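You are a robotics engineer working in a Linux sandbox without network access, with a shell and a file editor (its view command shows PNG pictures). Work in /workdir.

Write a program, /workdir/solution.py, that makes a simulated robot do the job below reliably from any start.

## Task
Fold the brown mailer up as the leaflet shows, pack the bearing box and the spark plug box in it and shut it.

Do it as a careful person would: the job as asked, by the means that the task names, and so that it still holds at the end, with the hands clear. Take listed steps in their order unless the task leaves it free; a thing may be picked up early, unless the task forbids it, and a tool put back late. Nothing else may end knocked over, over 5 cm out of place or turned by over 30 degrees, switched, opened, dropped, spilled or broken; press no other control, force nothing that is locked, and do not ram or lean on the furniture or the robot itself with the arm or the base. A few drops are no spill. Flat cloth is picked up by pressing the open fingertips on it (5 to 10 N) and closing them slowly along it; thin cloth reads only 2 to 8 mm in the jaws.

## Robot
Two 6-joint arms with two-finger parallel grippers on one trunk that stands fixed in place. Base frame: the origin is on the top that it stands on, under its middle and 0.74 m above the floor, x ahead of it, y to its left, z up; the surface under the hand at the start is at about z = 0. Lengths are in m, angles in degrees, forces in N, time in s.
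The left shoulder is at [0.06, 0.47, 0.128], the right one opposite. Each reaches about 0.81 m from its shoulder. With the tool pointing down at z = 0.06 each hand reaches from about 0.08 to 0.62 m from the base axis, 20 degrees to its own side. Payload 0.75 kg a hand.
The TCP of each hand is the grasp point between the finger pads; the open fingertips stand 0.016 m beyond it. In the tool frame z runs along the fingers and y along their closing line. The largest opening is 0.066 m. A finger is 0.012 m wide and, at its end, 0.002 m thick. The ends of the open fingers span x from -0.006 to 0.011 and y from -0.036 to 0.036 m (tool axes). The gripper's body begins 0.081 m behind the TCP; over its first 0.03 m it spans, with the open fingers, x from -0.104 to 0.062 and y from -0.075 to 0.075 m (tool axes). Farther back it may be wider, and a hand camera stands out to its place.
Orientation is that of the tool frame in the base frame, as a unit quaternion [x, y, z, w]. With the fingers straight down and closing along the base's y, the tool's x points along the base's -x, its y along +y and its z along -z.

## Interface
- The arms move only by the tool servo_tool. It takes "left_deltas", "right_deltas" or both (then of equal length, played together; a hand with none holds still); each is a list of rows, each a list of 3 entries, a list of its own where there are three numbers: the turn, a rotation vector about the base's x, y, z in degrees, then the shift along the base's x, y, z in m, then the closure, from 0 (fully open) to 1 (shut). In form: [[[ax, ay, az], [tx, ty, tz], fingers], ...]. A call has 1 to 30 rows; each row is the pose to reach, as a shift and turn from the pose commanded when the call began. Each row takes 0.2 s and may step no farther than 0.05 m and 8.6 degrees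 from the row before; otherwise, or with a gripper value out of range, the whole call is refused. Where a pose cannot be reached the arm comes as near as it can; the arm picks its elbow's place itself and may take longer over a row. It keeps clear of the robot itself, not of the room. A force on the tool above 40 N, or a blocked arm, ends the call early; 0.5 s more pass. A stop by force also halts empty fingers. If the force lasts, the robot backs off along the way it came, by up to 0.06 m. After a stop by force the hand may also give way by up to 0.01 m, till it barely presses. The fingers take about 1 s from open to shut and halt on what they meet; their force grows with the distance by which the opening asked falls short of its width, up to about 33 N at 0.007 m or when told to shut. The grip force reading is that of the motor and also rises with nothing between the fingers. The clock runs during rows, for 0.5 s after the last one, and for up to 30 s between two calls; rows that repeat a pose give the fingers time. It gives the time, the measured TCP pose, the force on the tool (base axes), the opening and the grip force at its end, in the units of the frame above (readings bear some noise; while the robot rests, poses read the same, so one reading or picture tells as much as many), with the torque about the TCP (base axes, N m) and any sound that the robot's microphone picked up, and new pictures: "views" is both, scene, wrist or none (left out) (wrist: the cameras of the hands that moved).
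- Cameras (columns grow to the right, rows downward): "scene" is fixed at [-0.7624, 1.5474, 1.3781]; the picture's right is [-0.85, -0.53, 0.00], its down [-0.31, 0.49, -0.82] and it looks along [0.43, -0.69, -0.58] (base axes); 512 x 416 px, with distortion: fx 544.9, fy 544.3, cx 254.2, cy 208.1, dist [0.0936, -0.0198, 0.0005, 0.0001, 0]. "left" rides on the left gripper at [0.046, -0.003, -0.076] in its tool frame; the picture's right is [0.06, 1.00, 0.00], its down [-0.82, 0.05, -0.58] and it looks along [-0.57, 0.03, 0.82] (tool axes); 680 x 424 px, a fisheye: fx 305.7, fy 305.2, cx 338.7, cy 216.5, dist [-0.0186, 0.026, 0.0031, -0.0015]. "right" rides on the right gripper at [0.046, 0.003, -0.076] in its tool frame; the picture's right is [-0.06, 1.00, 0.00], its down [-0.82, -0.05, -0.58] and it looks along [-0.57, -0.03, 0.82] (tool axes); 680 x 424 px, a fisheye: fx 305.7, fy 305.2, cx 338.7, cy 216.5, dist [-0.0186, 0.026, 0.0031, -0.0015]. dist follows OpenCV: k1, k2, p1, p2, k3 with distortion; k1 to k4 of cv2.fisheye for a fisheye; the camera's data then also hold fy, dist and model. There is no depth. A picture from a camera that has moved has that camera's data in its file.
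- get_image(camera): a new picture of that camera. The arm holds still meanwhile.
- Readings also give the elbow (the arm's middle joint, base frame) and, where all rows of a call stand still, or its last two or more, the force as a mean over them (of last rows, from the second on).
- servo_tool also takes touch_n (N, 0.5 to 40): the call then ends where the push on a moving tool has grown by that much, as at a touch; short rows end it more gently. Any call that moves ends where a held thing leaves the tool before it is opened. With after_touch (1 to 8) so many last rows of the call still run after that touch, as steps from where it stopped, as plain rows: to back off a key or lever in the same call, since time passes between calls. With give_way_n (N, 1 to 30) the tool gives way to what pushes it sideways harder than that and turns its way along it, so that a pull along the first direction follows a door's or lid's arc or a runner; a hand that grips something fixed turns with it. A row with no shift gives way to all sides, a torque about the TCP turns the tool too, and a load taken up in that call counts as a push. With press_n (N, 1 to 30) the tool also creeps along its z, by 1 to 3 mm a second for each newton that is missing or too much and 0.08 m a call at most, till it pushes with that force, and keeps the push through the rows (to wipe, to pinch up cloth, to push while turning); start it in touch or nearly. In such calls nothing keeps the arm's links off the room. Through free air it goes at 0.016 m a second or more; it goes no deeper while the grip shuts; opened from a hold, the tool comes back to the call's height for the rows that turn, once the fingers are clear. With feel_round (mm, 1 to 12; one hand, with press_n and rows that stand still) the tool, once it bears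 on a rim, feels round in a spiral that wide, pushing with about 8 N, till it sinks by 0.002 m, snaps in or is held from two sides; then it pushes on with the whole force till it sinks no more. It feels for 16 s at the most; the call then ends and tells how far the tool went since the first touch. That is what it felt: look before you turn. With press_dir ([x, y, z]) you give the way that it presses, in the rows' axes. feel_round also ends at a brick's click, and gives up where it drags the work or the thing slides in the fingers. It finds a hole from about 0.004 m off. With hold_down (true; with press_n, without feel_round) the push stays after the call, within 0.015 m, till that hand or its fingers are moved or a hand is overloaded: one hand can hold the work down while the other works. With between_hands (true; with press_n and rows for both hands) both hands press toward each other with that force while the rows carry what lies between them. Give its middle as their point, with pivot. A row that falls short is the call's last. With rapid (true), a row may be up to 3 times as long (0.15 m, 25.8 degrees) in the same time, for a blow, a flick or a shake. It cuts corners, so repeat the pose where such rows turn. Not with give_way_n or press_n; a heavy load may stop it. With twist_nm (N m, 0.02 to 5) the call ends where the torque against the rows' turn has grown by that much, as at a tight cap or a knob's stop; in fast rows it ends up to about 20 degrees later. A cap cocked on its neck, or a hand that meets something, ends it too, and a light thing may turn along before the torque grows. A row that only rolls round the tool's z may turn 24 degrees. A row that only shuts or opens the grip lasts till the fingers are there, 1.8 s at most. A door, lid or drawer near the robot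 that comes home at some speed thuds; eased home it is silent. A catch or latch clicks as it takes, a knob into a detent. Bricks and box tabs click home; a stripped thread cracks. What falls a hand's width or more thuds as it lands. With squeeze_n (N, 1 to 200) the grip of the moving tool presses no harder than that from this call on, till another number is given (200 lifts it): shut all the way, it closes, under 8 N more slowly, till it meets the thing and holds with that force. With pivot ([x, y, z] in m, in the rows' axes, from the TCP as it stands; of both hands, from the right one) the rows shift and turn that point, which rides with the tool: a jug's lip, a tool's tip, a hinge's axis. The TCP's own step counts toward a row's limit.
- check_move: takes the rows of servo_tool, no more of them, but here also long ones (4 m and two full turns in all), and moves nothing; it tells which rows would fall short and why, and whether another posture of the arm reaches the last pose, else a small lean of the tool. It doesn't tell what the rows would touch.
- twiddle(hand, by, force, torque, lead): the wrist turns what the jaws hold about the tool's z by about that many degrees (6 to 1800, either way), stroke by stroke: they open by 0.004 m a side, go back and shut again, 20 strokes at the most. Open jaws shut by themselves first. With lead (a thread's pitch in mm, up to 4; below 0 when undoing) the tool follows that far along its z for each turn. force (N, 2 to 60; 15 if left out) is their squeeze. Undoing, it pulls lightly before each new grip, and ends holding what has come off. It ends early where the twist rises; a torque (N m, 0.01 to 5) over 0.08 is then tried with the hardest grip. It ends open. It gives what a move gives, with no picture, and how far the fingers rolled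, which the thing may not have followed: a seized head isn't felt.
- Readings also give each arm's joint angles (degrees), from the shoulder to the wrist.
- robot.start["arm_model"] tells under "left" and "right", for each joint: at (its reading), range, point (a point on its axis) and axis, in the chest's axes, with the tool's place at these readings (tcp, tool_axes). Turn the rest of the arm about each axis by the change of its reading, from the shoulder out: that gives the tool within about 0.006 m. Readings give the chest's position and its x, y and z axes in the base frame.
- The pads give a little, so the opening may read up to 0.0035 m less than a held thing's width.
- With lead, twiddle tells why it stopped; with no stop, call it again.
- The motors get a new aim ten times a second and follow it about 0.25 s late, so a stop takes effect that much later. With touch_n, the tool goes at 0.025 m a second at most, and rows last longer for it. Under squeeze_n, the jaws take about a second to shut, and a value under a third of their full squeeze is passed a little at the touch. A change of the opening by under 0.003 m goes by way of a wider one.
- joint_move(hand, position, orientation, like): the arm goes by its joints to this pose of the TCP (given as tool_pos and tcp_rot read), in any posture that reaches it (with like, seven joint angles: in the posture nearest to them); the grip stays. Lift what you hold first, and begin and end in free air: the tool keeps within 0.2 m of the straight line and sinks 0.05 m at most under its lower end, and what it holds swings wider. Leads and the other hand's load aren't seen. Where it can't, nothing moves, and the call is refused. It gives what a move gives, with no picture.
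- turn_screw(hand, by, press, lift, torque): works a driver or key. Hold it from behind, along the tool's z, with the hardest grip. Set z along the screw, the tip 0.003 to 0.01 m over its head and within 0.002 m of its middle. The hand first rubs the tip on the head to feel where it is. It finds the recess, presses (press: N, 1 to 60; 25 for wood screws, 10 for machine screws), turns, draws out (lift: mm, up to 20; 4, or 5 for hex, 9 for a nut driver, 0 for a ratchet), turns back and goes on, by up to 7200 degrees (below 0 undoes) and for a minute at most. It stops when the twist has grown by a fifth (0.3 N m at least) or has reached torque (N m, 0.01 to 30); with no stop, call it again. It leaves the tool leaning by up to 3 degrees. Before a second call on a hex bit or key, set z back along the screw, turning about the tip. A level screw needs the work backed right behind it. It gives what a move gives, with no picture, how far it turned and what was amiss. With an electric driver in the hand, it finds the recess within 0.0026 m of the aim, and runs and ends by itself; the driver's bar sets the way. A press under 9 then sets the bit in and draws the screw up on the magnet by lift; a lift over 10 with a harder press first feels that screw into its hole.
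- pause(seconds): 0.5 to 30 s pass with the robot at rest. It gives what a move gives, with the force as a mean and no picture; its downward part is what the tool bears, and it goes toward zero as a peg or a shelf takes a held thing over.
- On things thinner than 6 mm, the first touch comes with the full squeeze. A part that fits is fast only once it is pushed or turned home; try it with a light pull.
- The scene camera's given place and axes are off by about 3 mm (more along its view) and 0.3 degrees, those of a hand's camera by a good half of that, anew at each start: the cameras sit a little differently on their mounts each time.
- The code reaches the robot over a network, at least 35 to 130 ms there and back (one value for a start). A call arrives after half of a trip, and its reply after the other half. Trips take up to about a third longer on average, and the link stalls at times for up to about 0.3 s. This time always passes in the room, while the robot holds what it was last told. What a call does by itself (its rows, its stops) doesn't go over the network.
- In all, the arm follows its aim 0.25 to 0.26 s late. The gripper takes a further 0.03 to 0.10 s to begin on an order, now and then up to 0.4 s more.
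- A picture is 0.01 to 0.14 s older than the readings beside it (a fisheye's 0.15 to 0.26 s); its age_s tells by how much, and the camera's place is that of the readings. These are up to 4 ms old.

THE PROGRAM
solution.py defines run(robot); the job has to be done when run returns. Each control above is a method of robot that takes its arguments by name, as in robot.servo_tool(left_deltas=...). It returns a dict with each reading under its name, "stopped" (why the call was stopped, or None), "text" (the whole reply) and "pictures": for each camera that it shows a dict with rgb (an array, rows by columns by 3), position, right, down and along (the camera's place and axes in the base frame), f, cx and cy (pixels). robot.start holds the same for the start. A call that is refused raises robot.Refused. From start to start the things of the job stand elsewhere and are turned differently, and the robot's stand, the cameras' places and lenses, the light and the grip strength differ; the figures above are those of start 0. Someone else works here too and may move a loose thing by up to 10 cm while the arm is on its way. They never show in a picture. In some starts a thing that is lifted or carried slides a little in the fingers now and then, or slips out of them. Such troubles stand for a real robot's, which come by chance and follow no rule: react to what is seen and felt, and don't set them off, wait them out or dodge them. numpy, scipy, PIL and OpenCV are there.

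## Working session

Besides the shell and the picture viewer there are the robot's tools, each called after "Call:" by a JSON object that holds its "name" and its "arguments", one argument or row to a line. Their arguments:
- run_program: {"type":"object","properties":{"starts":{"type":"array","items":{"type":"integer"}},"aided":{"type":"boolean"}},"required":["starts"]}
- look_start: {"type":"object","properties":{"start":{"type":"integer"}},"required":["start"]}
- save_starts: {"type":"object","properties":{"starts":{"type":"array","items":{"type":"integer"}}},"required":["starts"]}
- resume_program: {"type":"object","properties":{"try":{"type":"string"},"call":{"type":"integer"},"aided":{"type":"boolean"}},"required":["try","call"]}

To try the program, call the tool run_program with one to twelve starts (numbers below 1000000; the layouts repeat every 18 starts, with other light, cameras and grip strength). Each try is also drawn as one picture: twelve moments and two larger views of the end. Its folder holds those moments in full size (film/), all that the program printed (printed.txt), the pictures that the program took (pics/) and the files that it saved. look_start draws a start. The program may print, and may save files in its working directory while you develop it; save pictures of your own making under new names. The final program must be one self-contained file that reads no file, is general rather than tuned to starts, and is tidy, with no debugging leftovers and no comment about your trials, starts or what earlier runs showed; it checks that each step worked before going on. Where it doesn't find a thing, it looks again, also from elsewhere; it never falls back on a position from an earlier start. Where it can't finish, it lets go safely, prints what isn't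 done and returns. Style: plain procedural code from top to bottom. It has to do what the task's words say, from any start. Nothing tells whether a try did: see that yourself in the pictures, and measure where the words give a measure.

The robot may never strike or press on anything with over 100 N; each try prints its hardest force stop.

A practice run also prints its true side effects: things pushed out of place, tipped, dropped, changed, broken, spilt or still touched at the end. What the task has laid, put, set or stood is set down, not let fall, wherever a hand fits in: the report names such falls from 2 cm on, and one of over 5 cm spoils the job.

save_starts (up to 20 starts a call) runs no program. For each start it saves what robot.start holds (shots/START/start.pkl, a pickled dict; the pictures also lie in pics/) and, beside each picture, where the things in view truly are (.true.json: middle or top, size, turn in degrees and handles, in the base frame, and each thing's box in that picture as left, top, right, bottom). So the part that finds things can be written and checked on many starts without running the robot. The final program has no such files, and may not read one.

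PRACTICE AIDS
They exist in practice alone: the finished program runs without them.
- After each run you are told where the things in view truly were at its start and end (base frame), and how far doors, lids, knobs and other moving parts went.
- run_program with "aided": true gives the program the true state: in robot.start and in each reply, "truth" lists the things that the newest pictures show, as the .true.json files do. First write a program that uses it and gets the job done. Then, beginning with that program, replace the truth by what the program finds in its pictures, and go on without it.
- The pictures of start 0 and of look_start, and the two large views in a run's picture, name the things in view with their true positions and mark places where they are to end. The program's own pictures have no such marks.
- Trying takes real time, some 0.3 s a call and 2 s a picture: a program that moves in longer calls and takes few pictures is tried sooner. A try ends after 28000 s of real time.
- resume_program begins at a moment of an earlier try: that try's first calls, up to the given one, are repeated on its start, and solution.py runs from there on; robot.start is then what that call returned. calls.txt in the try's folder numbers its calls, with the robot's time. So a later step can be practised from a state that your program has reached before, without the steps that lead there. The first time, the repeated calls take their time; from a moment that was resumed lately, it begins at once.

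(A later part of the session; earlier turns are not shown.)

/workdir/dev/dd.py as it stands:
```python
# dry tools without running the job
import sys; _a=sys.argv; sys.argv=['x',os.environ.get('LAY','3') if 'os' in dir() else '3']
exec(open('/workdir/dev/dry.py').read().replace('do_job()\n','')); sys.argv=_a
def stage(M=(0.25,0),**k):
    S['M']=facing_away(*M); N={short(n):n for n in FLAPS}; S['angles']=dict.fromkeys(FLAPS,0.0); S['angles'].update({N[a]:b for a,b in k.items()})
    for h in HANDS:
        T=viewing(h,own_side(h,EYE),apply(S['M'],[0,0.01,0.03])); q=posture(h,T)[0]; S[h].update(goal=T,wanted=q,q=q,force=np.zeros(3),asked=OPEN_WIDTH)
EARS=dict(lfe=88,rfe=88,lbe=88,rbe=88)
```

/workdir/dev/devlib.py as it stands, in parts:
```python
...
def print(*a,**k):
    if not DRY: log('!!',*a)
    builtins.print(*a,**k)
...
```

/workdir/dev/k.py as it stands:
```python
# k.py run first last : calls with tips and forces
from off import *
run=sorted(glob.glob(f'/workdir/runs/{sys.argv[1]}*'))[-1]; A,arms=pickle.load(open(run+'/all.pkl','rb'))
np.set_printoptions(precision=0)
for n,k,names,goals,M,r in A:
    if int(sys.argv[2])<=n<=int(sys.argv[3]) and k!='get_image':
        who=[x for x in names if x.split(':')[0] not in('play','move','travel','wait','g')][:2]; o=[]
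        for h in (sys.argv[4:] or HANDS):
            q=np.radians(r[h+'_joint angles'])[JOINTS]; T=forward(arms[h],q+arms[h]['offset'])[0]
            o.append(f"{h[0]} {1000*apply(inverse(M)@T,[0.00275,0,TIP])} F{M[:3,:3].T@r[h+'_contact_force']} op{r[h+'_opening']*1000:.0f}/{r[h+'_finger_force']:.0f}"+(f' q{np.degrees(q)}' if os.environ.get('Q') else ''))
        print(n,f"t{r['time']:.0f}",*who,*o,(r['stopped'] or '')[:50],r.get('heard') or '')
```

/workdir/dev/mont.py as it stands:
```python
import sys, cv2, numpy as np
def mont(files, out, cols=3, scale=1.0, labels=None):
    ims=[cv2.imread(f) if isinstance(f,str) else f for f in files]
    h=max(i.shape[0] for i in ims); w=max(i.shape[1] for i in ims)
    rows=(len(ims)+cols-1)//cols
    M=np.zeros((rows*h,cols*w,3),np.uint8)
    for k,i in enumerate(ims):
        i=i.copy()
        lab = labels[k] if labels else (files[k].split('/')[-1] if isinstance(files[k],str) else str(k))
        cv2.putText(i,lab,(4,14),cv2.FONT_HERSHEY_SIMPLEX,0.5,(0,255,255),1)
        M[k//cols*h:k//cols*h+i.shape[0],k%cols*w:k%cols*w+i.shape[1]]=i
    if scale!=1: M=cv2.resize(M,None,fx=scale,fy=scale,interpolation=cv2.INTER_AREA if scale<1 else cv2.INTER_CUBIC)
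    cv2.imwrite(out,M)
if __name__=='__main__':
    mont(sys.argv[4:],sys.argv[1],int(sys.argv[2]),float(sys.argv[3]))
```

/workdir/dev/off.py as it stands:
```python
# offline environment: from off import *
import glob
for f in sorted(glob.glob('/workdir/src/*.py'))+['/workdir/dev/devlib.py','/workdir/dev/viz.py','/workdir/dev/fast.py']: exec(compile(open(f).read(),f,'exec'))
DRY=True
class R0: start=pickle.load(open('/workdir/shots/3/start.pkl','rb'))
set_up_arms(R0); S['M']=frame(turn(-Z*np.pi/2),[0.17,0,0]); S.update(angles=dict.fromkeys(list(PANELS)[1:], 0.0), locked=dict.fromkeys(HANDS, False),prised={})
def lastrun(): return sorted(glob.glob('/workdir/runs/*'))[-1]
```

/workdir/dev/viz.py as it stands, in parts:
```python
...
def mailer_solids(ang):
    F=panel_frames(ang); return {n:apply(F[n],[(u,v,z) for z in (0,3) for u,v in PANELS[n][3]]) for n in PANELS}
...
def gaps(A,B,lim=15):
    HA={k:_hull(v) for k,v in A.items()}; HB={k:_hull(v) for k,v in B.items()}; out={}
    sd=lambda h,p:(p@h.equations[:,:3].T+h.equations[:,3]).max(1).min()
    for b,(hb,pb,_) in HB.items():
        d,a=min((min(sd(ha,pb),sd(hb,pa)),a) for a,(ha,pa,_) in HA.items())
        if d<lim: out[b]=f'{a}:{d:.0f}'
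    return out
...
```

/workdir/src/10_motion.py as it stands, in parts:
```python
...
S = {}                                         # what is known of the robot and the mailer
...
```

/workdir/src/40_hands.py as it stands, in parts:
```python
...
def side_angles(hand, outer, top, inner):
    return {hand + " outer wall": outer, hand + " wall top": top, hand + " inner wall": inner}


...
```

```bash
cd /workdir; cat runs/068_start9/log.txt | cut -c1-190 | tail -60; cd dev; Q=1 python3 k.py 068_start9 280 306; cat viz.py | head -60
```

```text
      .raise 233 [0 1 1 88 81 78 74] tip 168 -1 75 F -1 2 -1 op 31/0 M 0 -4 2 t0
      .raise 235 [0 1 1 88 81 78 74] tip 218 7 169 F -2 2 -3 op 31/0 M 0 -4 2 t0
  raise_side n=240 t=764 (253,3,-89) e(-0,5,0.1) [2% 327/345] tf=-2?
> fold the right outer wall raise_side ck 240
      .raise 250 [90 6 5 90 90 78 74] tip 76 0 107 F 3 0 -1 op 31/0 M -1 -4 2 t0
      .raise 253 [49 1 1 89 81 78 74] tip 169 0 75 F -3 5 -1 op 31/0 M -1 -4 2 t0
      .raise 255 [49 1 1 89 81 78 74] tip 217 8 170 F -2 0 -2 op 31/0 M -1 -4 2 t0
  raise_side n=260 t=823 (254,4,-89) e(0,5,0.3) [2% 330/342] row=49
  erect_wall n=273 t=866 (254,4,-89) e(0,5,0.2) [2% 319/335] fw=87?
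  erect_wall n=296 t=954 (254,3,-89) e(-0,5,0.3) [2% 358/367] bw=87?
      .roll_ 303 [78 11 22 88 84 88 65] tip 123 -15 83 F 0 1 0 op 40/0 M 0 -5 2 t0
      .roll_ 305 [90 17 27 90 91 88 65] tip 101 -15 79 F -1 2 1 op 40/0 M 0 -5 2 t0
      .roll_ 307 [90 28 39 90 92 88 65] tip 96 -16 72 F -3 6 5 op 40/0 M 0 -5 2 t0
      .roll_ 309 [87 58 41 89 92 88 66] tip 95 -16 62 F -2 3 6 op 41/1 M 0 -5 2 t0
      .roll_ 311 [88 44 82 89 88 88 66] tip 96 -15 55 F 1 -1 11 op 41/2 M 0 -5 2 t0
      .roll_ 313 [88 38 94 89 89 88 66] tip 96 -15 52 F -1 -3 16 op 42/5 M 0 -5 2 t0
      .roll_ 316 [89 34 101 89 89 88 66] tip 79 -13 36 F -10 4 12 op 41/2 M 0 -5 2 t0
      .roll_ 318 [89 30 105 89 89 88 66] tip 77 -14 36 F -4 2 12 op 36/12 M 0 -5 2 t0
      .pinch 326 [90 28 108 90 90 88 67] tip 74 -13 32 F 3 -2 26 op 40/21 M -1 -5 2 t0
      .pinch 328 [89 28 110 90 89 88 67] tip 74 -13 33 F 11 -5 17 op 40/26 M -1 -5 2 t0
      .pinch 330 [89 27 110 89 89 88 67] tip 74 -13 33 F 4 -3 17 op 40/27 M -1 -5 2 t0
      .pinch 332 [89 27 110 90 89 88 67] tip 74 -13 33 F 3 -3 13 op 40/26 M -1 -5 2 t0
      .pinch 334 [89 26 110 90 89 88 67] tip 75 -13 34 F -9 0 16 op 38/22 M -1 -5 2 t0
      .pinch 336 [89 26 110 90 89 88 67] tip 76 -13 36 F -1 -2 10 op 37/24 M -1 -5 2 t0
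      .press 338 [89 26 111 90 89 88 67] tip 78 -14 41 F -9 3 3 op 33/24 M -1 -5 2 t0
      .press 340 [89 25 111 90 89 88 67] tip 79 -14 43 F -5 0 9 op 31/25 M -1 -5 2 t0
    341  stopped in row 7 (right hand): the force on the tool passed its limit at 40 N (the readings are from after the
!! lock the right side: stopped in row 7 (right hand): the force on the tool passed its limit at 40 N (the readings are from after the stop); the commanded pose is now the measured one
  carry_out n=352 t=1057 (251,18,-90) e(-2,4,0.4) [3% 273/317] fw=82? lid=-15? llw=-15/1 liw=-7/0 rfe=12/89 rbe=23/81 rlw=8/21 rwt=94/28 riw=-4/66
> lock the right side lock_side ck 352
  erect_wall n=367 t=1103 (254,16,-90) e(-1,5,-0.1) [2% 273/292] fw=88? bw=71? lid=9? rfe=5/89 rbe=27/81 rwt=93/28 riw=-3/66
  erect_wall n=390 t=1192 (253,16,-89) e(-1,4,-0.2) [2% 321/335] bw=84? lid=16? rfe=6/88 rbe=27? rlw=16 row=45 rwt=97/29 riw=-3/69
      .roll_ 397 [46 29 69 88 81 88 84] tip 122 -15 83 F -2 1 1 op 40/0 M 1 -4 2 t0
      .roll_ 399 [54 30 72 88 82 88 83] tip 100 -16 79 F -6 3 4 op 40/0 M 1 -4 2 t0
      .roll_ 401 [54 34 79 88 82 88 83] tip 97 -19 69 F 2 0 1 op 40/0 M 0 -4 2 t0
      .roll_ 403 [53 48 70 88 85 88 83] tip 96 -18 67 F 9 -3 15 op 40/2 M 0 -4 2 t0
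      .roll_ 405 [50 64 52 88 82 88 84] tip 97 -18 66 F 16 -10 26 op 40/1 M 0 -4 2 t0
    406  stopped in row 3 (right hand): the force on the tool passed its limit at 49 N (the readings are from after the
!! lock the right side: stopped in row 3 (right hand): the force on the tool passed its limit at 49 N (the readings are from after the stop); the commanded pose is now the measured one
  carry_out n=416 t=1248 (253,20,-89) e(0,4,-0.1) [2% 288/333] lfe=78 rfe=73/88 rbe=82? row=52 rwt=99/35 riw=-3/67
> lock the right side lock_side ck 416
      .roll_ 425 [51 35 66 88 82 85 84] tip 123 -15 83 F 0 0 1 op 40/0 M 0 -5 2 t0
      .roll_ 427 [52 35 68 88 82 85 84] tip 102 -16 77 F 0 1 0 op 40/0 M 0 -5 2 t0
      .roll_ 429 [53 40 74 88 82 85 84] tip 98 -18 68 F 1 2 1 op 40/0 M 0 -5 2 t0
      .roll_ 431 [51 59 58 88 83 85 84] tip 97 -18 66 F 6 -3 13 op 40/1 M 0 -5 2 t0
      .roll_ 433 [50 70 46 88 84 85 84] tip 97 -18 65 F 14 -8 24 op 40/2 M 0 -5 2 t0
    434  stopped in row 3 (right hand): the force on the tool passed its limit at 48 N (the readings are from after the
!! lock the right side: stopped in row 3 (right hand): the force on the tool passed its limit at 48 N (the readings are from after the stop); the commanded pose is now the measured one
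  carry_out n=444 t=1307 (252,23,-89) e(1,4,0.0) [1% 272/323] fw=84? rfe=72/88 rwt=118/38 riw=-21/67
> lock the right side lock_side ck 444
      .roll_ 451 [51 38 66 88 82 85 84] tip 123 -16 82 F 4 -1 -1 op 40/0 M -1 -4 2 t0
      .roll_ 453 [52 38 67 88 82 85 84] tip 101 -17 77 F -2 1 3 op 40/0 M -1 -4 2 t0
      .roll_ 455 [52 42 73 88 82 85 84] tip 97 -18 68 F -1 1 1 op 40/0 M -1 -4 2 t0
      .roll_ 457 [50 63 53 88 83 85 84] tip 96 -19 65 F 9 -3 12 op 40/1 M -1 -4 2 t0
      .roll_ 459 [50 72 45 88 85 85 84] tip 96 -18 65 F 7 -6 29 op 40/1 M -1 -4 2 t0
    460  stopped in row 3 (right hand): the force on the tool passed its limit at 51 N (the readings are from after the
!! lock the right side: stopped in row 3 (right hand): the force on the tool passed its limit at 51 N (the readings are from after the stop); the commanded pose is now the measured one
  carry_out n=470 t=1364 (252,26,-89) e(1,3,0.0) [1% 272/340] rfe=73/88 rwt=117/40 riw=-18/66
!! Not done, with all that follows it: lock the right side
END 476 real 1858 cpu 36
280 t891 erect_wall:1247 lock_side:1341 l [-200.   49.  101.] F[ 0. -2. -2.] op0/19 q[  31.   -3.  121.   36.   60. -158.] r [28.  1.  3.] F[-3.  1. 19.] op0/21 q[  70.   21.  107.  -18.   31. -103.]  
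281 t898 erect_wall:1247 lock_side:1341 l [-171.   67.   94.] F[ -5. -11.  -1.] op0/20 q[ 29.   8. 112.  44.  66. -47.] r [28.  2.  3.] F[-4.  1. 20.] op0/21 q[  70.   21.  107.  -19.   31. -103.]  
282 t904 erect_wall:1247 lock_side:1341 l [-141.   92.   85.] F[ -6. -12.  -1.] op0/19 q[ 27.  19. 103.  50.  73.  64.] r [28.  2.  3.] F[-3.  1. 20.] op0/21 q[  70.   21.  107.  -19.   31. -103.]  
283 t910 erect_wall:1247 lock_side:1341 l [-122.  118.   69.] F[2. 6. 2.] op0/19 q[ 25.  30.  94.  57.  79. 164.] r [29.  2.  3.] F[-4.  1. 20.] op0/21 q[  70.   21.  107.  -19.   31. -103.]  
284 t912 erect_wall:1248 lock_side:1341 l [-76.  85.  31.] F[-4. -8.  1.] op0/19 q[ 32.  33.  97.  62.  70. 162.] r [29.  2.  3.] F[-3.  2. 21.] op0/21 q[  70.   21.  107.  -19.   31. -103.]  
285 t917 erect_wall:1249 lock_side:1341 l [-77.  61.  37.] F[-0.  2. -4.] op0/19 q[ 34.  29. 102.  63.  69. 162.] r [29.  2.  3.] F[-4.  1. 20.] op0/21 q[  70.   21.  107.  -19.   31. -103.]  
286 t920 erect_wall:1250 lock_side:1341 l [-75.  84.  31.] F[-3. -5.  2.] op0/20 q[ 33.  33.  97.  61.  71. 162.] r [29.  2.  3.] F[-4.  1. 20.] op0/22 q[  70.   21.  107.  -19.   31. -103.]  
287 t921 erect_wall:1252 lock_side:1341 l [-122.  117.   63.] F[ 3.  6. -4.] op0/19 q[ 25.  30.  94.  57.  79. 164.] r [29.  2.  3.] F[-2.  0. 21.] op0/21 q[  70.   21.  107.  -19.   31. -103.]  
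288 t928 erect_wall:1252 lock_side:1341 l [-145.   89.   82.] F[ 7. 15. -4.] op0/19 q[ 27.  19. 104.  50.  72.  53.] r [28.  2.  4.] F[-4. -0. 21.] op0/21 q[  70.   21.  107.  -19.   31. -103.]  
289 t934 erect_wall:1252 lock_side:1341 l [-176.   66.   91.] F[ 7. 13. -1.] op0/20 q[ 29.   8. 113.  42.  66. -58.] r [29.  2.  4.] F[-2.  1. 21.] op0/21 q[  70.   21.  107.  -19.   31. -103.]  
290 t940 erect_wall:1252 lock_side:1341 l [-200.   50.  100.] F[ 2.  4. -1.] op0/19 q[  30.   -2.  121.   36.   60. -158.] r [29.  1.  3.] F[-2.  1. 21.] op0/22 q[  70.   21.  107.  -19.   31. -103.]  
291 t942 let_go:975 erect_wall:1253 l [-200.   50.  100.] F[ 2.  4. -1.] op0/19 q[  30.   -2.  121.   36.   60. -158.] r [28.  1.  8.] F[-11.   3.  -2.] op0/21 q[  70.   21.  107.  -17.   32. -104.]  
292 t944 let_go:976 erect_wall:1253 l [-200.   50.  100.] F[ 2.  2. -1.] op0/19 q[  30.   -2.  121.   36.   60. -158.] r [ 60. -27.  99.] F[-6.  2. -1.] op0/21 q[  73.    6.  109.  -14.   45. -107.]  
293 t949 take_pictures:809 look:822 l [-178.  -24.  140.] F[ 2.  1. -8.] op66/0 q[ 51.  -9. 116.  16.  67. -71.] r [155. -67. 172.] F[-11.   4.   2.] op65/0 q[ 70. -12. 111.  -2.  68. -20.]  
294 t954 take_pictures:809 look:822 l [-171.  -72.  187.] F[-0.  0. -2.] op66/0 q[ 69. -15. 112.  -1.  74.   5.] r [176. -80. 189.] F[-0. -1. -1.] op65/0 q[ 69. -16. 112.   0.  73.  -1.]  
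297 t962 hold_down:959 hold_base:966 l [-57. -27.  99.] F[ 1. -0.  2.] op0/21 q[ 74.   5. 111. -17.  44. -98.] r [176. -80. 189.] F[-1.  1. -1.] op65/0 q[ 69. -16. 112.   0.  73.  -1.]  
298 t964 hold_down:960 hold_base:966 l [-30.  -2.  16.] F[ 1. -0.  2.] op0/22 q[ 71.  18. 109. -21.  32. -95.] r [176. -80. 189.] F[-2.  0. -1.] op65/0 q[ 69. -16. 112.   0.  73.  -1.]  
299 t967 hold_down:962 hold_base:966 l [-29.   2.   4.] F[ 3.  1. 20.] op0/21 q[ 71.  20. 109. -22.  31. -94.] r [176. -80. 189.] F[-1. -0. -1.] op65/0 q[ 69. -16. 112.   0.  73.  -1.]  
300 t971 roll_side:1301 lock_side:1344 l [-29.   2.   4.] F[ 4.  2. 22.] op0/21 q[ 71.  20. 109. -22.  31. -94.] r [198. -44. 149.] F[-1.  0.  6.] op40/0 q[ 61. -11. 114.   1.  73. -71.]  
301 t975 roll_side:1301 lock_side:1344 l [-29.   2.   4.] F[ 4.  1. 21.] op0/22 q[ 71.  20. 109. -22.  31. -94.] r [221. -16. 118.] F[-3.  2.  0.] op40/0 q[  54.   -6.  115.    1.   73. -130.]  
302 t980 roll_side:1302 lock_side:1344 l [-29.   2.   4.] F[ 3.  1. 21.] op0/21 q[ 71.  20. 109. -22.  31. -94.] r [123. -15.  82.] F[-0.  1. -0.] op40/0 q[  64.    1.  116.   -4.   49. -115.]  
304 t983 roll_side:1304 lock_side:1344 l [-29.   2.   4.] F[ 4.  1. 21.] op0/21 q[ 71.  20. 109. -22.  31. -94.] r [101. -15.  79.] F[-1.  2.  1.] op40/0 q[  66.    3.  115.   -6.   45. -112.]  
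306 t984 roll_side:1304 lock_side:1344 l [-29.   2.   4.] F[ 3.  1. 21.] op0/20 q[ 71.  20. 109. -22.  31. -94.] r [ 96. -16.  72.] F[-3.  6.  5.] op40/0 q[  67.    5.  114.   -6.   44. -110.]  
# DEV: clearance + drawing (mm, mailer frame)
from scipy.spatial import ConvexHull
def _box(x,y,z): return np.array([(a,b,c) for a in x for b in y for c in z],float)
def grip_parts(o):
    P_={}
    for s in (1,-1):
        f=np.concatenate([_box(x,[s*(o/2+y[0]),s*(o/2+y[1])],[z]) for z,x,y in ((16,(-3,8.5),(0,2)),(-20,(-17,15),(3.5,19)),(-45,(-26,22),(6,25)))])
        P_['finger%+d'%s]=f; P_['root%+d'%s]=_box((-26,27),(s*(o/2+6),s*(o/2+25)),(-36,-81))
    P_.update(rail=_box((-28,25),(-75,75),(-102,-81)),motor=_box((-40,15),(-30,30),(-135,-95)),bracket=_box((-112,-40),(-22,22),(-135,-97)),cam=_box((25,62),(-13,13),(-93,-73)),wrist=_box((-38,38),(-38,38),(-225,-135)))
    return P_
def to_mm(T):
    T=inverse(S['M'])@T; T[:3,3]*=1000; return T
def _rod(a,b,r):
    z=unit(b-a); x=unit(np.cross(z,[0.3,0.2,1])); y=np.cross(z,x)
    return np.array([p+r*(np.cos(t)*x+np.sin(t)*y) for p in (a,b) for t in np.arange(8)*np.pi/4])
def arm_solids(hand,pose=None,opening=None):
    arm=S[hand]; q=arm['q']+arm['offset']; bad=0
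    if pose is not None: q,bad=solve_joints(arm,pose,q)
    T,pts,_=forward(arm,q); o=(arm['opening'] if opening is None else opening)*1000
    G={k:apply(to_mm(T),v) for k,v in grip_parts(o).items()}; pts=apply(inverse(S['M']),pts)*1000
    G['forearm']=_rod(pts[2],pts[4],28)
    return G,q,bad
def mailer_solids(ang):
    F=panel_frames(ang); return {n:apply(F[n],[(u,v,z) for z in (0,3) for u,v in PANELS[n][3]]) for n in PANELS}
def mast_solids():
    f=lambda p:apply(inverse(S['M']),p)*1000
    return {'leaflet':f(np.array([(0.465+0.58*z+d,y,z) for y in (-0.3,0.2) for z in (0,0.27) for d in (0,0.1)])),'mastfoot':_rod(f([0,0,0.004]),f([0,0,0.09]),48),'mast':_rod(f([0,0,0.09]),f([-0.08,0,0.5]),30)}
def _hull(P_):
    h=ConvexHull(P_); E=set()
    for i,(s,nb) in enumerate(zip(h.simplices,h.neighbors)):
        for k in range(3):
            if h.equations[i,:3]@h.equations[nb[k],:3]<0.9999: E.add(tuple(sorted(np.delete(s,k))))
    pts=np.concatenate([np.linspace(P_[a],P_[b],int(np.linalg.norm(P_[a]-P_[b])/4)+2) for a,b in E])
    return h,pts,E
def gaps(A,B,lim=15):
    HA={k:_hull(v) for k,v in A.items()}; HB={k:_hull(v) for k,v in B.items()}; out={}
    sd=lambda h,p:(p@h.equations[:,:3].T+h.equations[:,3]).max(1).min()
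    for b,(hb,pb,_) in HB.items():
        d,a=min((min(sd(ha,pb),sd(hb,pa)),a) for a,(ha,pa,_) in HA.items())
        if d<lim: out[b]=f'{a}:{d:.0f}'
    return out
def clear(hand,pose,opening,ang,other=None,lim=12):
    G,q,bad=arm_solids(hand,pose,opening); B={**mailer_solids(ang),**mast_solids()}
    if other: B.update({'o_'+k:v for k,v in arm_solids(*other)[0].items()})
    low=min((v[:,2].min(),k) for k,v in G.items() if 'finger' not in k)
    return f"q={np.degrees(q).round()} {'UNREACH %.0f'%(bad*1000) if bad>1e-3 else ''} low={low[1]}:{low[0]:.0f} {gaps(G,B,lim)}"
def draw(groups,views=((0,0),(90,0),(-35,35)),size=420,span=420,centre=(0,20,90),label=''):
    ims=[]
    for az,el in views:
        a,e=np.radians([az,el]); r=np.array([np.cos(a),np.sin(a),0]); f=np.array([-np.sin(a)*np.cos(e),np.cos(a)*np.cos(e),-np.sin(e)]); up=np.cross(r,f)
        im=np.full((size,size,3),245,np.uint8); zb=np.full((size,size),1e9); k=size/span; yy,xx=np.mgrid[:size,:size]
        pr=lambda p:np.c_[(p-centre)@r*k+size/2,size/2-(p-centre)@up*k,(p-centre)@f]
        for G,col in groups:
            for P_ in G.values():
                h=ConvexHull(P_); Q=pr(P_)
                for s,eq in zip(h.simplices,h.equations):
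                    if eq[:3]@f>-1e-3: continue
                    m=np.zeros((size,size),np.uint8); cv2.fillConvexPoly(m,(Q[s,:2]*16).astype(np.int32),1,8,4); m=m>0
                    c=np.linalg.lstsq(np.c_[Q[s,:2],np.ones(3)],Q[s,2],rcond=None)[0]; z=np.clip(c[0]*xx[m]+c[1]*yy[m]+c[2],Q[s,2].min(),Q[s,2].max())
                    w=z<zb[m]; Y_,X_=yy[m][w],xx[m][w]; zb[Y_,X_]=z[w]; im[Y_,X_]=np.array(col)*(0.6+0.4*abs(eq[:3]@unit([0.3,-0.5,0.8])))
```

```bash
cd /workdir; ls runs/068_start9/pics | sed -n '1,200p' | tr '\n' ' ' | tail -c 1500; ls runs/068_start9/film; grep -n "get_image" runs/068_start9/calls.txt | sed -n '45,75p'
```

```text
right.png 298_right.json 298_right.png 302_right.json 302_right.png 304_right.json 304_right.png 308_left.json 308_left.png 309_right.json 309_right.png 322_left.json 322_left.png 323_right.json 323_right.png 347_left.json 347_left.png 348_right.json 348_right.png 355_right.json 355_right.png 357_right.json 357_right.png 359_right.json 359_right.png 361_right.json 361_right.png 363_right.json 363_right.png 365_right.json 365_right.png 368_right.json 368_right.png 370_right.json 370_right.png 379_right.json 379_right.png 381_right.json 381_right.png 383_right.json 383_right.png 385_right.json 385_right.png 387_right.json 387_right.png 389_right.json 389_right.png 391_right.json 391_right.png 393_right.json 393_right.png 405_left.json 405_left.png 406_right.json 406_right.png 420_left.json 420_left.png 421_right.json 421_right.png 445_left.json 445_left.png 446_right.json 446_right.png 453_right.json 453_right.png 455_right.json 455_right.png 457_right.json 457_right.png 459_right.json 459_right.png 461_right.json 461_right.png 472_left.json 472_left.png 473_right.json 473_right.png 482_right.json 482_right.png 484_right.json 484_right.png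 486_right.json 486_right.png 488_right.json 488_right.png 490_right.json 490_right.png 501_left.json 501_left.png 502_right.json 502_right.png 509_right.json 509_right.png 511_right.json 511_right.png 513_right.json 513_right.png 515_right.json 515_right.png 517_right.json 517_right.png 527_left.json 527_left.png 528_right.json 528_right.png 00_0s.png
01_40s.png
02_98s.png
03_148s.png
04_214s.png
05_310s.png
06_490s.png
07_680s.png
08_851s.png
09_1001s.png
10_1241s.png
11_1376s.png
260:260 823.6 s get_image
272:272 866.4 s get_image
273:273 866.5 s get_image
295:295 954.5 s get_image
296:296 954.6 s get_image
303:303 980.1 s get_image
305:305 982.8 s get_image
307:307 984.5 s get_image
309:309 986.2 s get_image
311:311 988.1 s get_image
313:313 990.0 s get_image
316:316 996.5 s get_image
318:318 998.3 s get_image
326:326 1019.3 s get_image
328:328 1021.2 s get_image
330:330 1023.1 s get_image
332:332 1024.8 s get_image
334:334 1026.5 s get_image
336:336 1028.4 s get_image
338:338 1030.8 s get_image
340:340 1032.9 s get_image
351:351 1056.9 s get_image
352:352 1057.0 s get_image
366:366 1102.9 s get_image
367:367 1103.0 s get_image
389:389 1192.1 s get_image
390:390 1192.2 s get_image
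397:397 1217.4 s get_image
399:399 1220.1 s get_image
401:401 1221.8 s get_image
403:403 1223.5 s get_image
```

```bash
cd /workdir; python3 dev/mont.py /tmp/m.png 2 1 runs/068_start9/pics/347_left.png runs/068_start9/pics/348_right.png runs/068_start9/pics/355_right.png runs/068_start9/film/09_1001s.png
```

```text
(no output)
```

View /tmp/m.png

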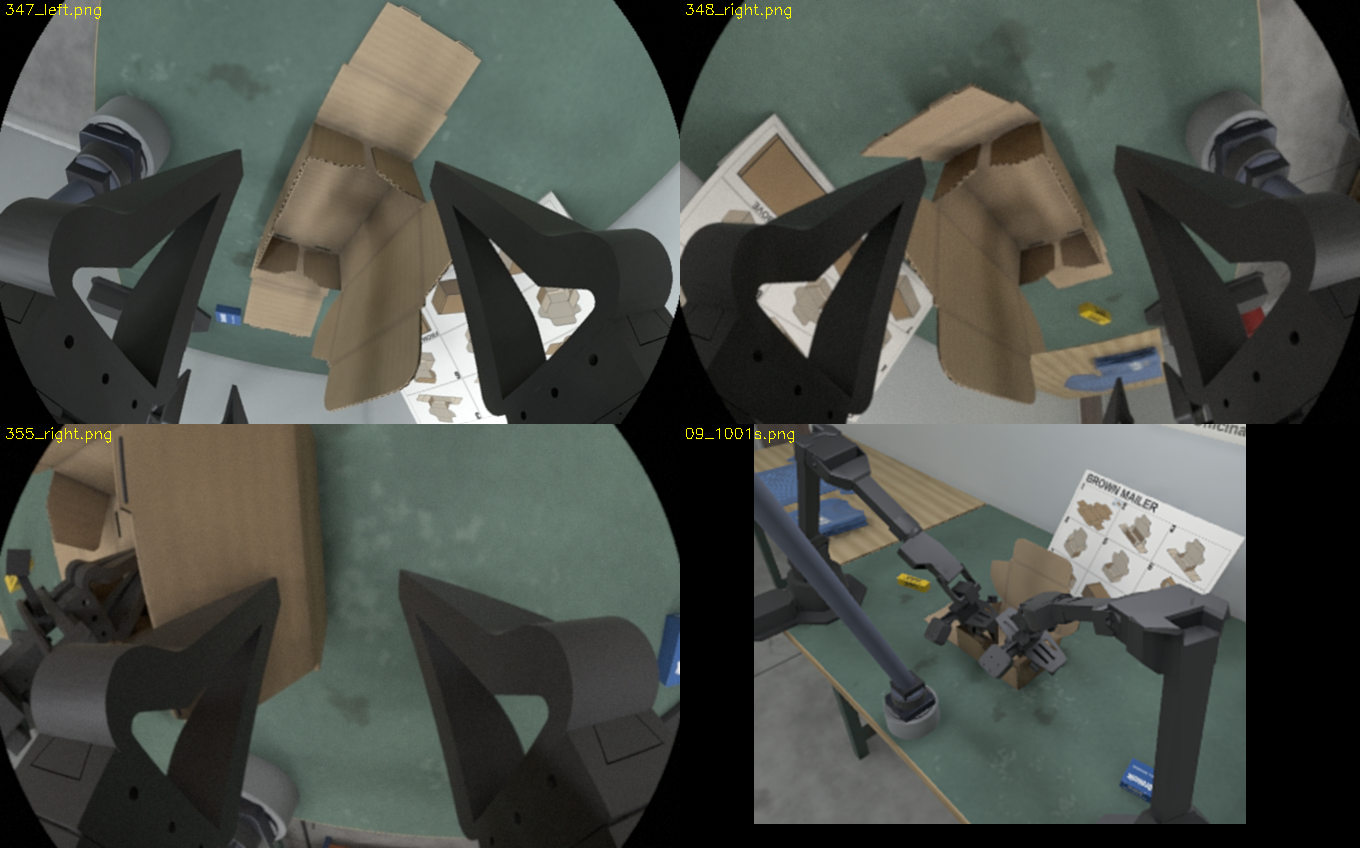

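```bash
cd /workdir; cat dev/prise_exp.py; cat dev/off.py; for s in 0 2 3 4 5 7 8 9; do echo "## $s"; grep -E "^  (BAD )?(start_back|raise_back|raise_front|fold_ear|erect)" runs/068_start$s/log.txt | cut -c1-130; done; cat > dev/t42.py <<'E'
from dd import *
stage((0.25,0),fw=87,bw=87,**EARS)
for lid in (16,12,9,5,0,-8):
    o=[]
    for a in ((60,3,6),(70,8,15),(78,11,22),(90,17,27)):
        ang=dict(S['angles'],lid=lid,**side_angles('right',*a)); W=mailer_solids(ang)
        o.append(gaps({'inner':W['right inner wall']},{'wing':W['right lid wing']},50).get('wing'))
    print(lid,o)
E
cd dev; sed -i '1s/^/import os\n/' dd.py; python3 t42.py
```

```text
def experiment(robot):
    set_up_arms(robot); S.update(angles=dict.fromkeys(FLAPS, 0.0), locked=dict.fromkeys(HANDS, False), prised={})
    calibrate(); rng=np.random.default_rng(int(abs(S['M'][0,3])*1e6))
    for hand in HANDS:
        s=SIDE[hand]; flap=hand+' inner wall'; edge=(224.5*s,0); out=s*X
        look(); hold_down(other(hand),(-27*s,20,CARD),pointing(other(hand),20,18,96)); first=True
        def spy():
            S['robot'].get_image(camera=hand); A=true_angles(); z=apply(panel_frames(A)[flap],[*edge,1.5])[2]-1.5; r=S['reply']
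            t=min([1000*apply(inverse(S['M'])@where(hand),[0.00275,k*(r[hand+'_opening']/2+0.001),TIP]) for k in(-1,1)],key=lambda t:-t[0]*s); F=S['M'][:3,:3].T@r[hand+'_contact_force']
            return f"[e{z:.1f}{'?'*(S['robot']._calls>TRUTH[flap]['call'])} t{abs(t[0]):.0f},{t[2]:.1f} F{F[0]*s:.0f},{F[2]:.0f}]"
        for k in range(11):
            lean=[4,15,28,40][(k+int(rng.integers(4))*0+(hand=='left')*2)%4]; push=rng.choice([9,16]); mode=rng.choice(['slow','fast','steps']); pitch=rng.choice([0,7]); down=rng.choice([1,3])
            at=partial(edge_stop,flap,edge,out,facing(out,lean,-Y,pitch),0); beside=at(0,4.5,-Z*down); o=[]
            try:
                if first: travel(hand,raised(beside[0],50),0.03); first=False
                move(hand,raised(beside[0],7),step=0.012); settle(hand)
                move(hand,beside,at(0,0,-Z*down-out*2),at(0,0,-Z*down-out*push),step=0.002); o.append(spy())
                if mode=='steps':
                    for a in(2,4,7,11): move(hand,at(a,0,Z*2*min(1,a/4)-out*push),step=0.002); o.append(spy())
                else:
                    move(hand,at(11,0,Z*2-out*push),step=0.002 if mode=='slow' else 0.012); o.append(spy()); wait(2); o.append(spy())
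                move(hand,at(11,0,np.zeros(3)),at(11,12,np.zeros(3)),raised(at(11,12,np.zeros(3))[0],14),step=0.012)
                top=finger_at((205*s,0,CARD),facing(out,15,-Y),out,0.03)
                move(hand,raised(top,25),raised(top,6),step=0.02); move(hand,pushing(top,-Z*5),step=0.004); move(hand,raised(top,12),step=0.01)
            except Failed as e:
                o.append('FAILED '+str(e)[:30]); move(hand,raised(S[hand]['goal'],25),step=0.005)
            log(hand[0],'lean',lean,'pitch',pitch,'push',push,'down',down,mode,*o)
        move(hand,raised(S[hand]['goal'],70)); let_go(other(hand))
# offline environment: from off import *
import glob
for f in sorted(glob.glob('/workdir/src/*.py'))+['/workdir/dev/devlib.py','/workdir/dev/viz.py','/workdir/dev/fast.py']: exec(compile(open(f).read(),f,'exec'))
DRY=True
class R0: start=pickle.load(open('/workdir/shots/3/start.pkl','rb'))
set_up_arms(R0); S['M']=frame(turn(-Z*np.pi/2),[0.17,0,0]); S.update(angles=dict.fromkeys(list(PANELS)[1:], 0.0), locked=dict.fromkeys(HANDS, False),prised={})
def lastrun(): return sorted(glob.glob('/workdir/runs/*'))[-1]
## 0
  start_back_wall n=111 t=266 (113,52,-92) e(-2,-1,0.8) [2% 274/277] bw=33 lid=10
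  raise_front_wall n=188 t=505 (210,53,-95) e(-3,-2,1.1) [2% 323/327] fw=88 lid=6? tf=0? lfe=-13 rfe=-13
  raise_back_wall n=208 t=578 (209,54,-95) e(-4,-2,0.9) [2% 345/360] bw=87? lid=9 lbe=-9 rbe=-8?
  fold_ear n=238 t=677 (251,1,-91) e(-3,-1,1.0) [2% 346/360] bw=77? rbe=86
  fold_ear n=257 t=744 (251,2,-91) e(-3,-1,1.0) [2% 366/380] fw=77? rfe=87
  fold_ear n=276 t=814 (251,2,-91) e(-4,-1,1.0) [2% 355/363] lbe=87
  fold_ear n=296 t=882 (251,1,-91) e(-3,-1,1.0) [2% 347/355] bw=74? lfe=89
  erect_wall n=374 t=1108 (252,5,-91) e(-5,0,0.4) [2% 339/357] fw=88? rwt=44/1 riw=-7/33
  erect_wall n=395 t=1193 (252,4,-91) e(-4,-1,0.5) [2% 345/361] bw=87? rwt=50/1 riw=-13/33
## 2
  start_back_wall n=168 t=421 (102,58,-94) e(0,-2,0.4) [2% 267/272] bw=32
  raise_front_wall n=233 t=614 (219,49,-92) e(-2,-2,0.7) [2% 298/299] fw=76 tf=91?
  raise_back_wall n=253 t=688 (217,49,-92) e(-2,-2,0.2) [5% 269/288] bw=88? lid=1/15 tf=90/-1 lbe=-8 rbe=-8? rlw=13/1
  fold_ear n=282 t=786 (253,4,-89) e(-0,-2,0.5) [2% 307/334] bw=73? lid=7? tf=20? rbe=82
  fold_ear n=302 t=854 (254,5,-89) e(-1,-1,0.6) [1% 331/345] lid=13? tf=4? rfe=87
  fold_ear n=320 t=924 (254,5,-89) e(-1,-1,0.5) [1% 336/344] tf=-0? lbe=87
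  fold_ear n=338 t=990 (254,4,-89) e(-1,-1,0.5) [1% 346/349] lfe=86
  erect_wall n=392 t=1152 (255,5,-89) e(-1,-1,-0.1) [1% 285/294] fw=82?
  erect_wall n=413 t=1238 (255,4,-89) e(-1,-1,-0.1) [1% 336/345] bw=87?
  erect_wall n=543 t=1489 (255,7,-89) e(-2,-1,-0.2) [1% 342/348] fw=91? rwt=56/78
## 3
  start_back_wall n=85 t=195 (112,49,-94) e(-3,3,0.4) [2% 274/287] bw=33? lid=13
  raise_front_wall n=140 t=362 (205,49,-95) e(-3,2,-0.3) [2% 337/355] fw=87 lfe=-0/-18 rfe=-18
  raise_back_wall n=171 t=462 (211,51,-92) e(-3,3,0.3) [2% 364/376] bw=87? lbe=-9 rbe=-9?
  fold_ear n=201 t=560 (248,2,-91) e(-2,2,-0.1) [2% 311/326] bw=75? rbe=86
  fold_ear n=218 t=622 (248,3,-91) e(-3,2,-0.2) [2% 336/352] fw=79? rfe=88
  fold_ear n=236 t=690 (248,1,-91) e(-2,3,-0.2) [2% 331/346] tf=3? lbe=87
  fold_ear n=255 t=757 (247,1,-91) e(-3,2,-0.2) [2% 323/337] tf=-0? lfe=89
  erect_wall n=333 t=982 (249,3,-90) e(-3,2,-0.3) [2% 311/328] fw=89?
  erect_wall n=356 t=1069 (249,3,-90) e(-3,3,-0.3) [2% 352/361] bw=88?
## 4
  start_back_wall n=145 t=368 (105,56,-92) e(-2,1,-0.6) [2% 269/276] bw=36
## 5
  start_back_wall n=177 t=438 (101,51,-93) e(-0,2,-0.6) [2% 273/278] bw=33
  raise_front_wall n=216 t=564 (206,52,-92) e(1,1,-0.5) [2% 336/360] fw=88 lfe=-12 rfe=-13
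  raise_back_wall n=236 t=638 (205,52,-92) e(-0,1,-0.2) [2% 374/385] bw=87? tf=-2 lbe=-8 rbe=-8?
  fold_ear n=265 t=736 (250,3,-91) e(1,0,-0.8) [2% 345/352] bw=76? rbe=87
  fold_ear n=283 t=801 (251,3,-91) e(2,1,-0.8) [2% 363/372] fw=78? rfe=88
  fold_ear n=302 t=871 (251,4,-91) e(1,-0,-0.7) [1% 360/362] lbe=87
  fold_ear n=322 t=940 (251,4,-91) e(1,0,-0.7) [1% 353/356] lfe=90
  erect_wall n=379 t=1105 (253,6,-90) e(1,1,-1.1) [1% 342/351] fw=89?
  erect_wall n=400 t=1190 (253,6,-90) e(1,1,-0.9) [1% 365/375] bw=88?
  erect_wall n=507 t=1448 (264,6,-90) e(1,1,-0.9) [1% 297/307] bw=84? rfe=98/89 rlw=24 rwt=78/34 riw=26/70
## 7
  start_back_wall n=114 t=291 (108,50,-92) e(4,3,-0.8) [2% 273/283] bw=35 lid=10 tf=-4?
  raise_front_wall n=153 t=417 (207,54,-92) e(4,3,-0.3) [2% 337/342] fw=88 tf=-6? lfe=-12 rfe=-13
  raise_back_wall n=173 t=490 (206,53,-92) e(4,3,-0.0) [2% 376/390] bw=87? tf=-2 lbe=-9 rbe=-9?
  fold_ear n=203 t=589 (251,2,-91) e(4,4,-0.3) [2% 322/331] bw=75? rbe=86/89
  fold_ear n=220 t=653 (251,2,-91) e(4,3,-0.4) [2% 358/366] fw=77? rfe=88
  fold_ear n=239 t=723 (251,2,-91) e(4,3,-0.3) [2% 349/360] lbe=87
  fold_ear n=257 t=789 (250,1,-91) e(4,2,-0.3) [2% 352/357] lfe=88
  erect_wall n=356 t=1076 (253,5,-90) e(4,4,-0.5) [1% 342/351] fw=87?
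  erect_wall n=377 t=1161 (253,5,-90) e(4,4,-0.4) [2% 378/382] bw=88?
## 8
  start_back_wall n=144 t=355 (110,50,-92) e(-1,7,0.2) [2% 271/276] bw=34 lid=8
  raise_front_wall n=185 t=484 (209,52,-92) e(-2,6,0.1) [2% 338/341] fw=85 tf=0? lfe=-15 rfe=-15
  raise_back_wall n=205 t=558 (208,53,-92) e(-2,5,-0.0) [2% 376/388] bw=88? lbe=-12 rbe=-12?
  fold_ear n=234 t=655 (252,2,-91) e(-1,6,0.3) [2% 316/322] bw=75? rbe=89
  fold_ear n=253 t=722 (253,2,-91) e(-2,6,0.3) [2% 351/360] fw=79? rfe=86
  fold_ear n=273 t=793 (253,2,-91) e(-1,6,0.3) [2% 357/380] lbe=87
  fold_ear n=293 t=862 (252,1,-91) e(-1,5,0.3) [2% 363/384] lfe=86
  erect_wall n=351 t=1029 (255,1,-90) e(-2,6,0.7) [2% 324/331] fw=89?
  erect_wall n=373 t=1116 (255,1,-90) e(-2,6,0.7) [1% 357/368] bw=89?
## 9
  start_back_wall n=77 t=200 (107,54,-92) e(0,4,0.5) [2% 268/278] bw=31
  raise_front_wall n=116 t=328 (204,54,-93) e(-1,4,0.3) [2% 305/325] fw=88 lid=17? lfe=1/-13 rfe=-13
  raise_back_wall n=136 t=402 (204,54,-92) e(-1,4,0.6) [2% 329/368] bw=88? lbe=-8 rbe=-7?
  fold_ear n=165 t=501 (254,4,-89) e(-1,5,0.0) [2% 296/317] bw=75? lid=13? rbe=80 rlw=6
  fold_ear n=183 t=568 (254,4,-89) e(-1,5,0.1) [2% 315/348] fw=78? rfe=87
  fold_ear n=201 t=637 (253,3,-89) e(0,4,0.0) [2% 315/344] tf=2? lbe=87
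  fold_ear n=219 t=704 (253,3,-89) e(0,4,0.1) [2% 314/340] lfe=87
  erect_wall n=273 t=866 (254,4,-89) e(0,5,0.2) [2% 319/335] fw=87?
  erect_wall n=296 t=954 (254,3,-89) e(-0,5,0.3) [2% 358/367] bw=87?
  erect_wall n=367 t=1103 (254,16,-90) e(-1,5,-0.1) [2% 273/292] fw=88? bw=71? lid=9? rfe=5/89 rbe=27/81 rwt=93/28 riw=-3/66
  erect_wall n=390 t=1192 (253,16,-89) e(-1,4,-0.2) [2% 321/335] bw=84? lid=16? rfe=6/88 rbe=27? rlw=16 row=45 rwt=97/29 riw=-3/69
16 ['inner:9', 'inner:-1', 'inner:-1', 'inner:1']
12 ['inner:9', 'inner:-1', 'inner:-1', 'inner:2']
9 ['inner:9', 'inner:1', 'inner:1', 'inner:3']
5 ['inner:9', 'inner:4', 'inner:4', 'inner:4']
0 ['inner:10', 'inner:6', 'inner:5', 'inner:4']
-8 ['inner:13', 'inner:7', 'inner:6', 'inner:5']
```

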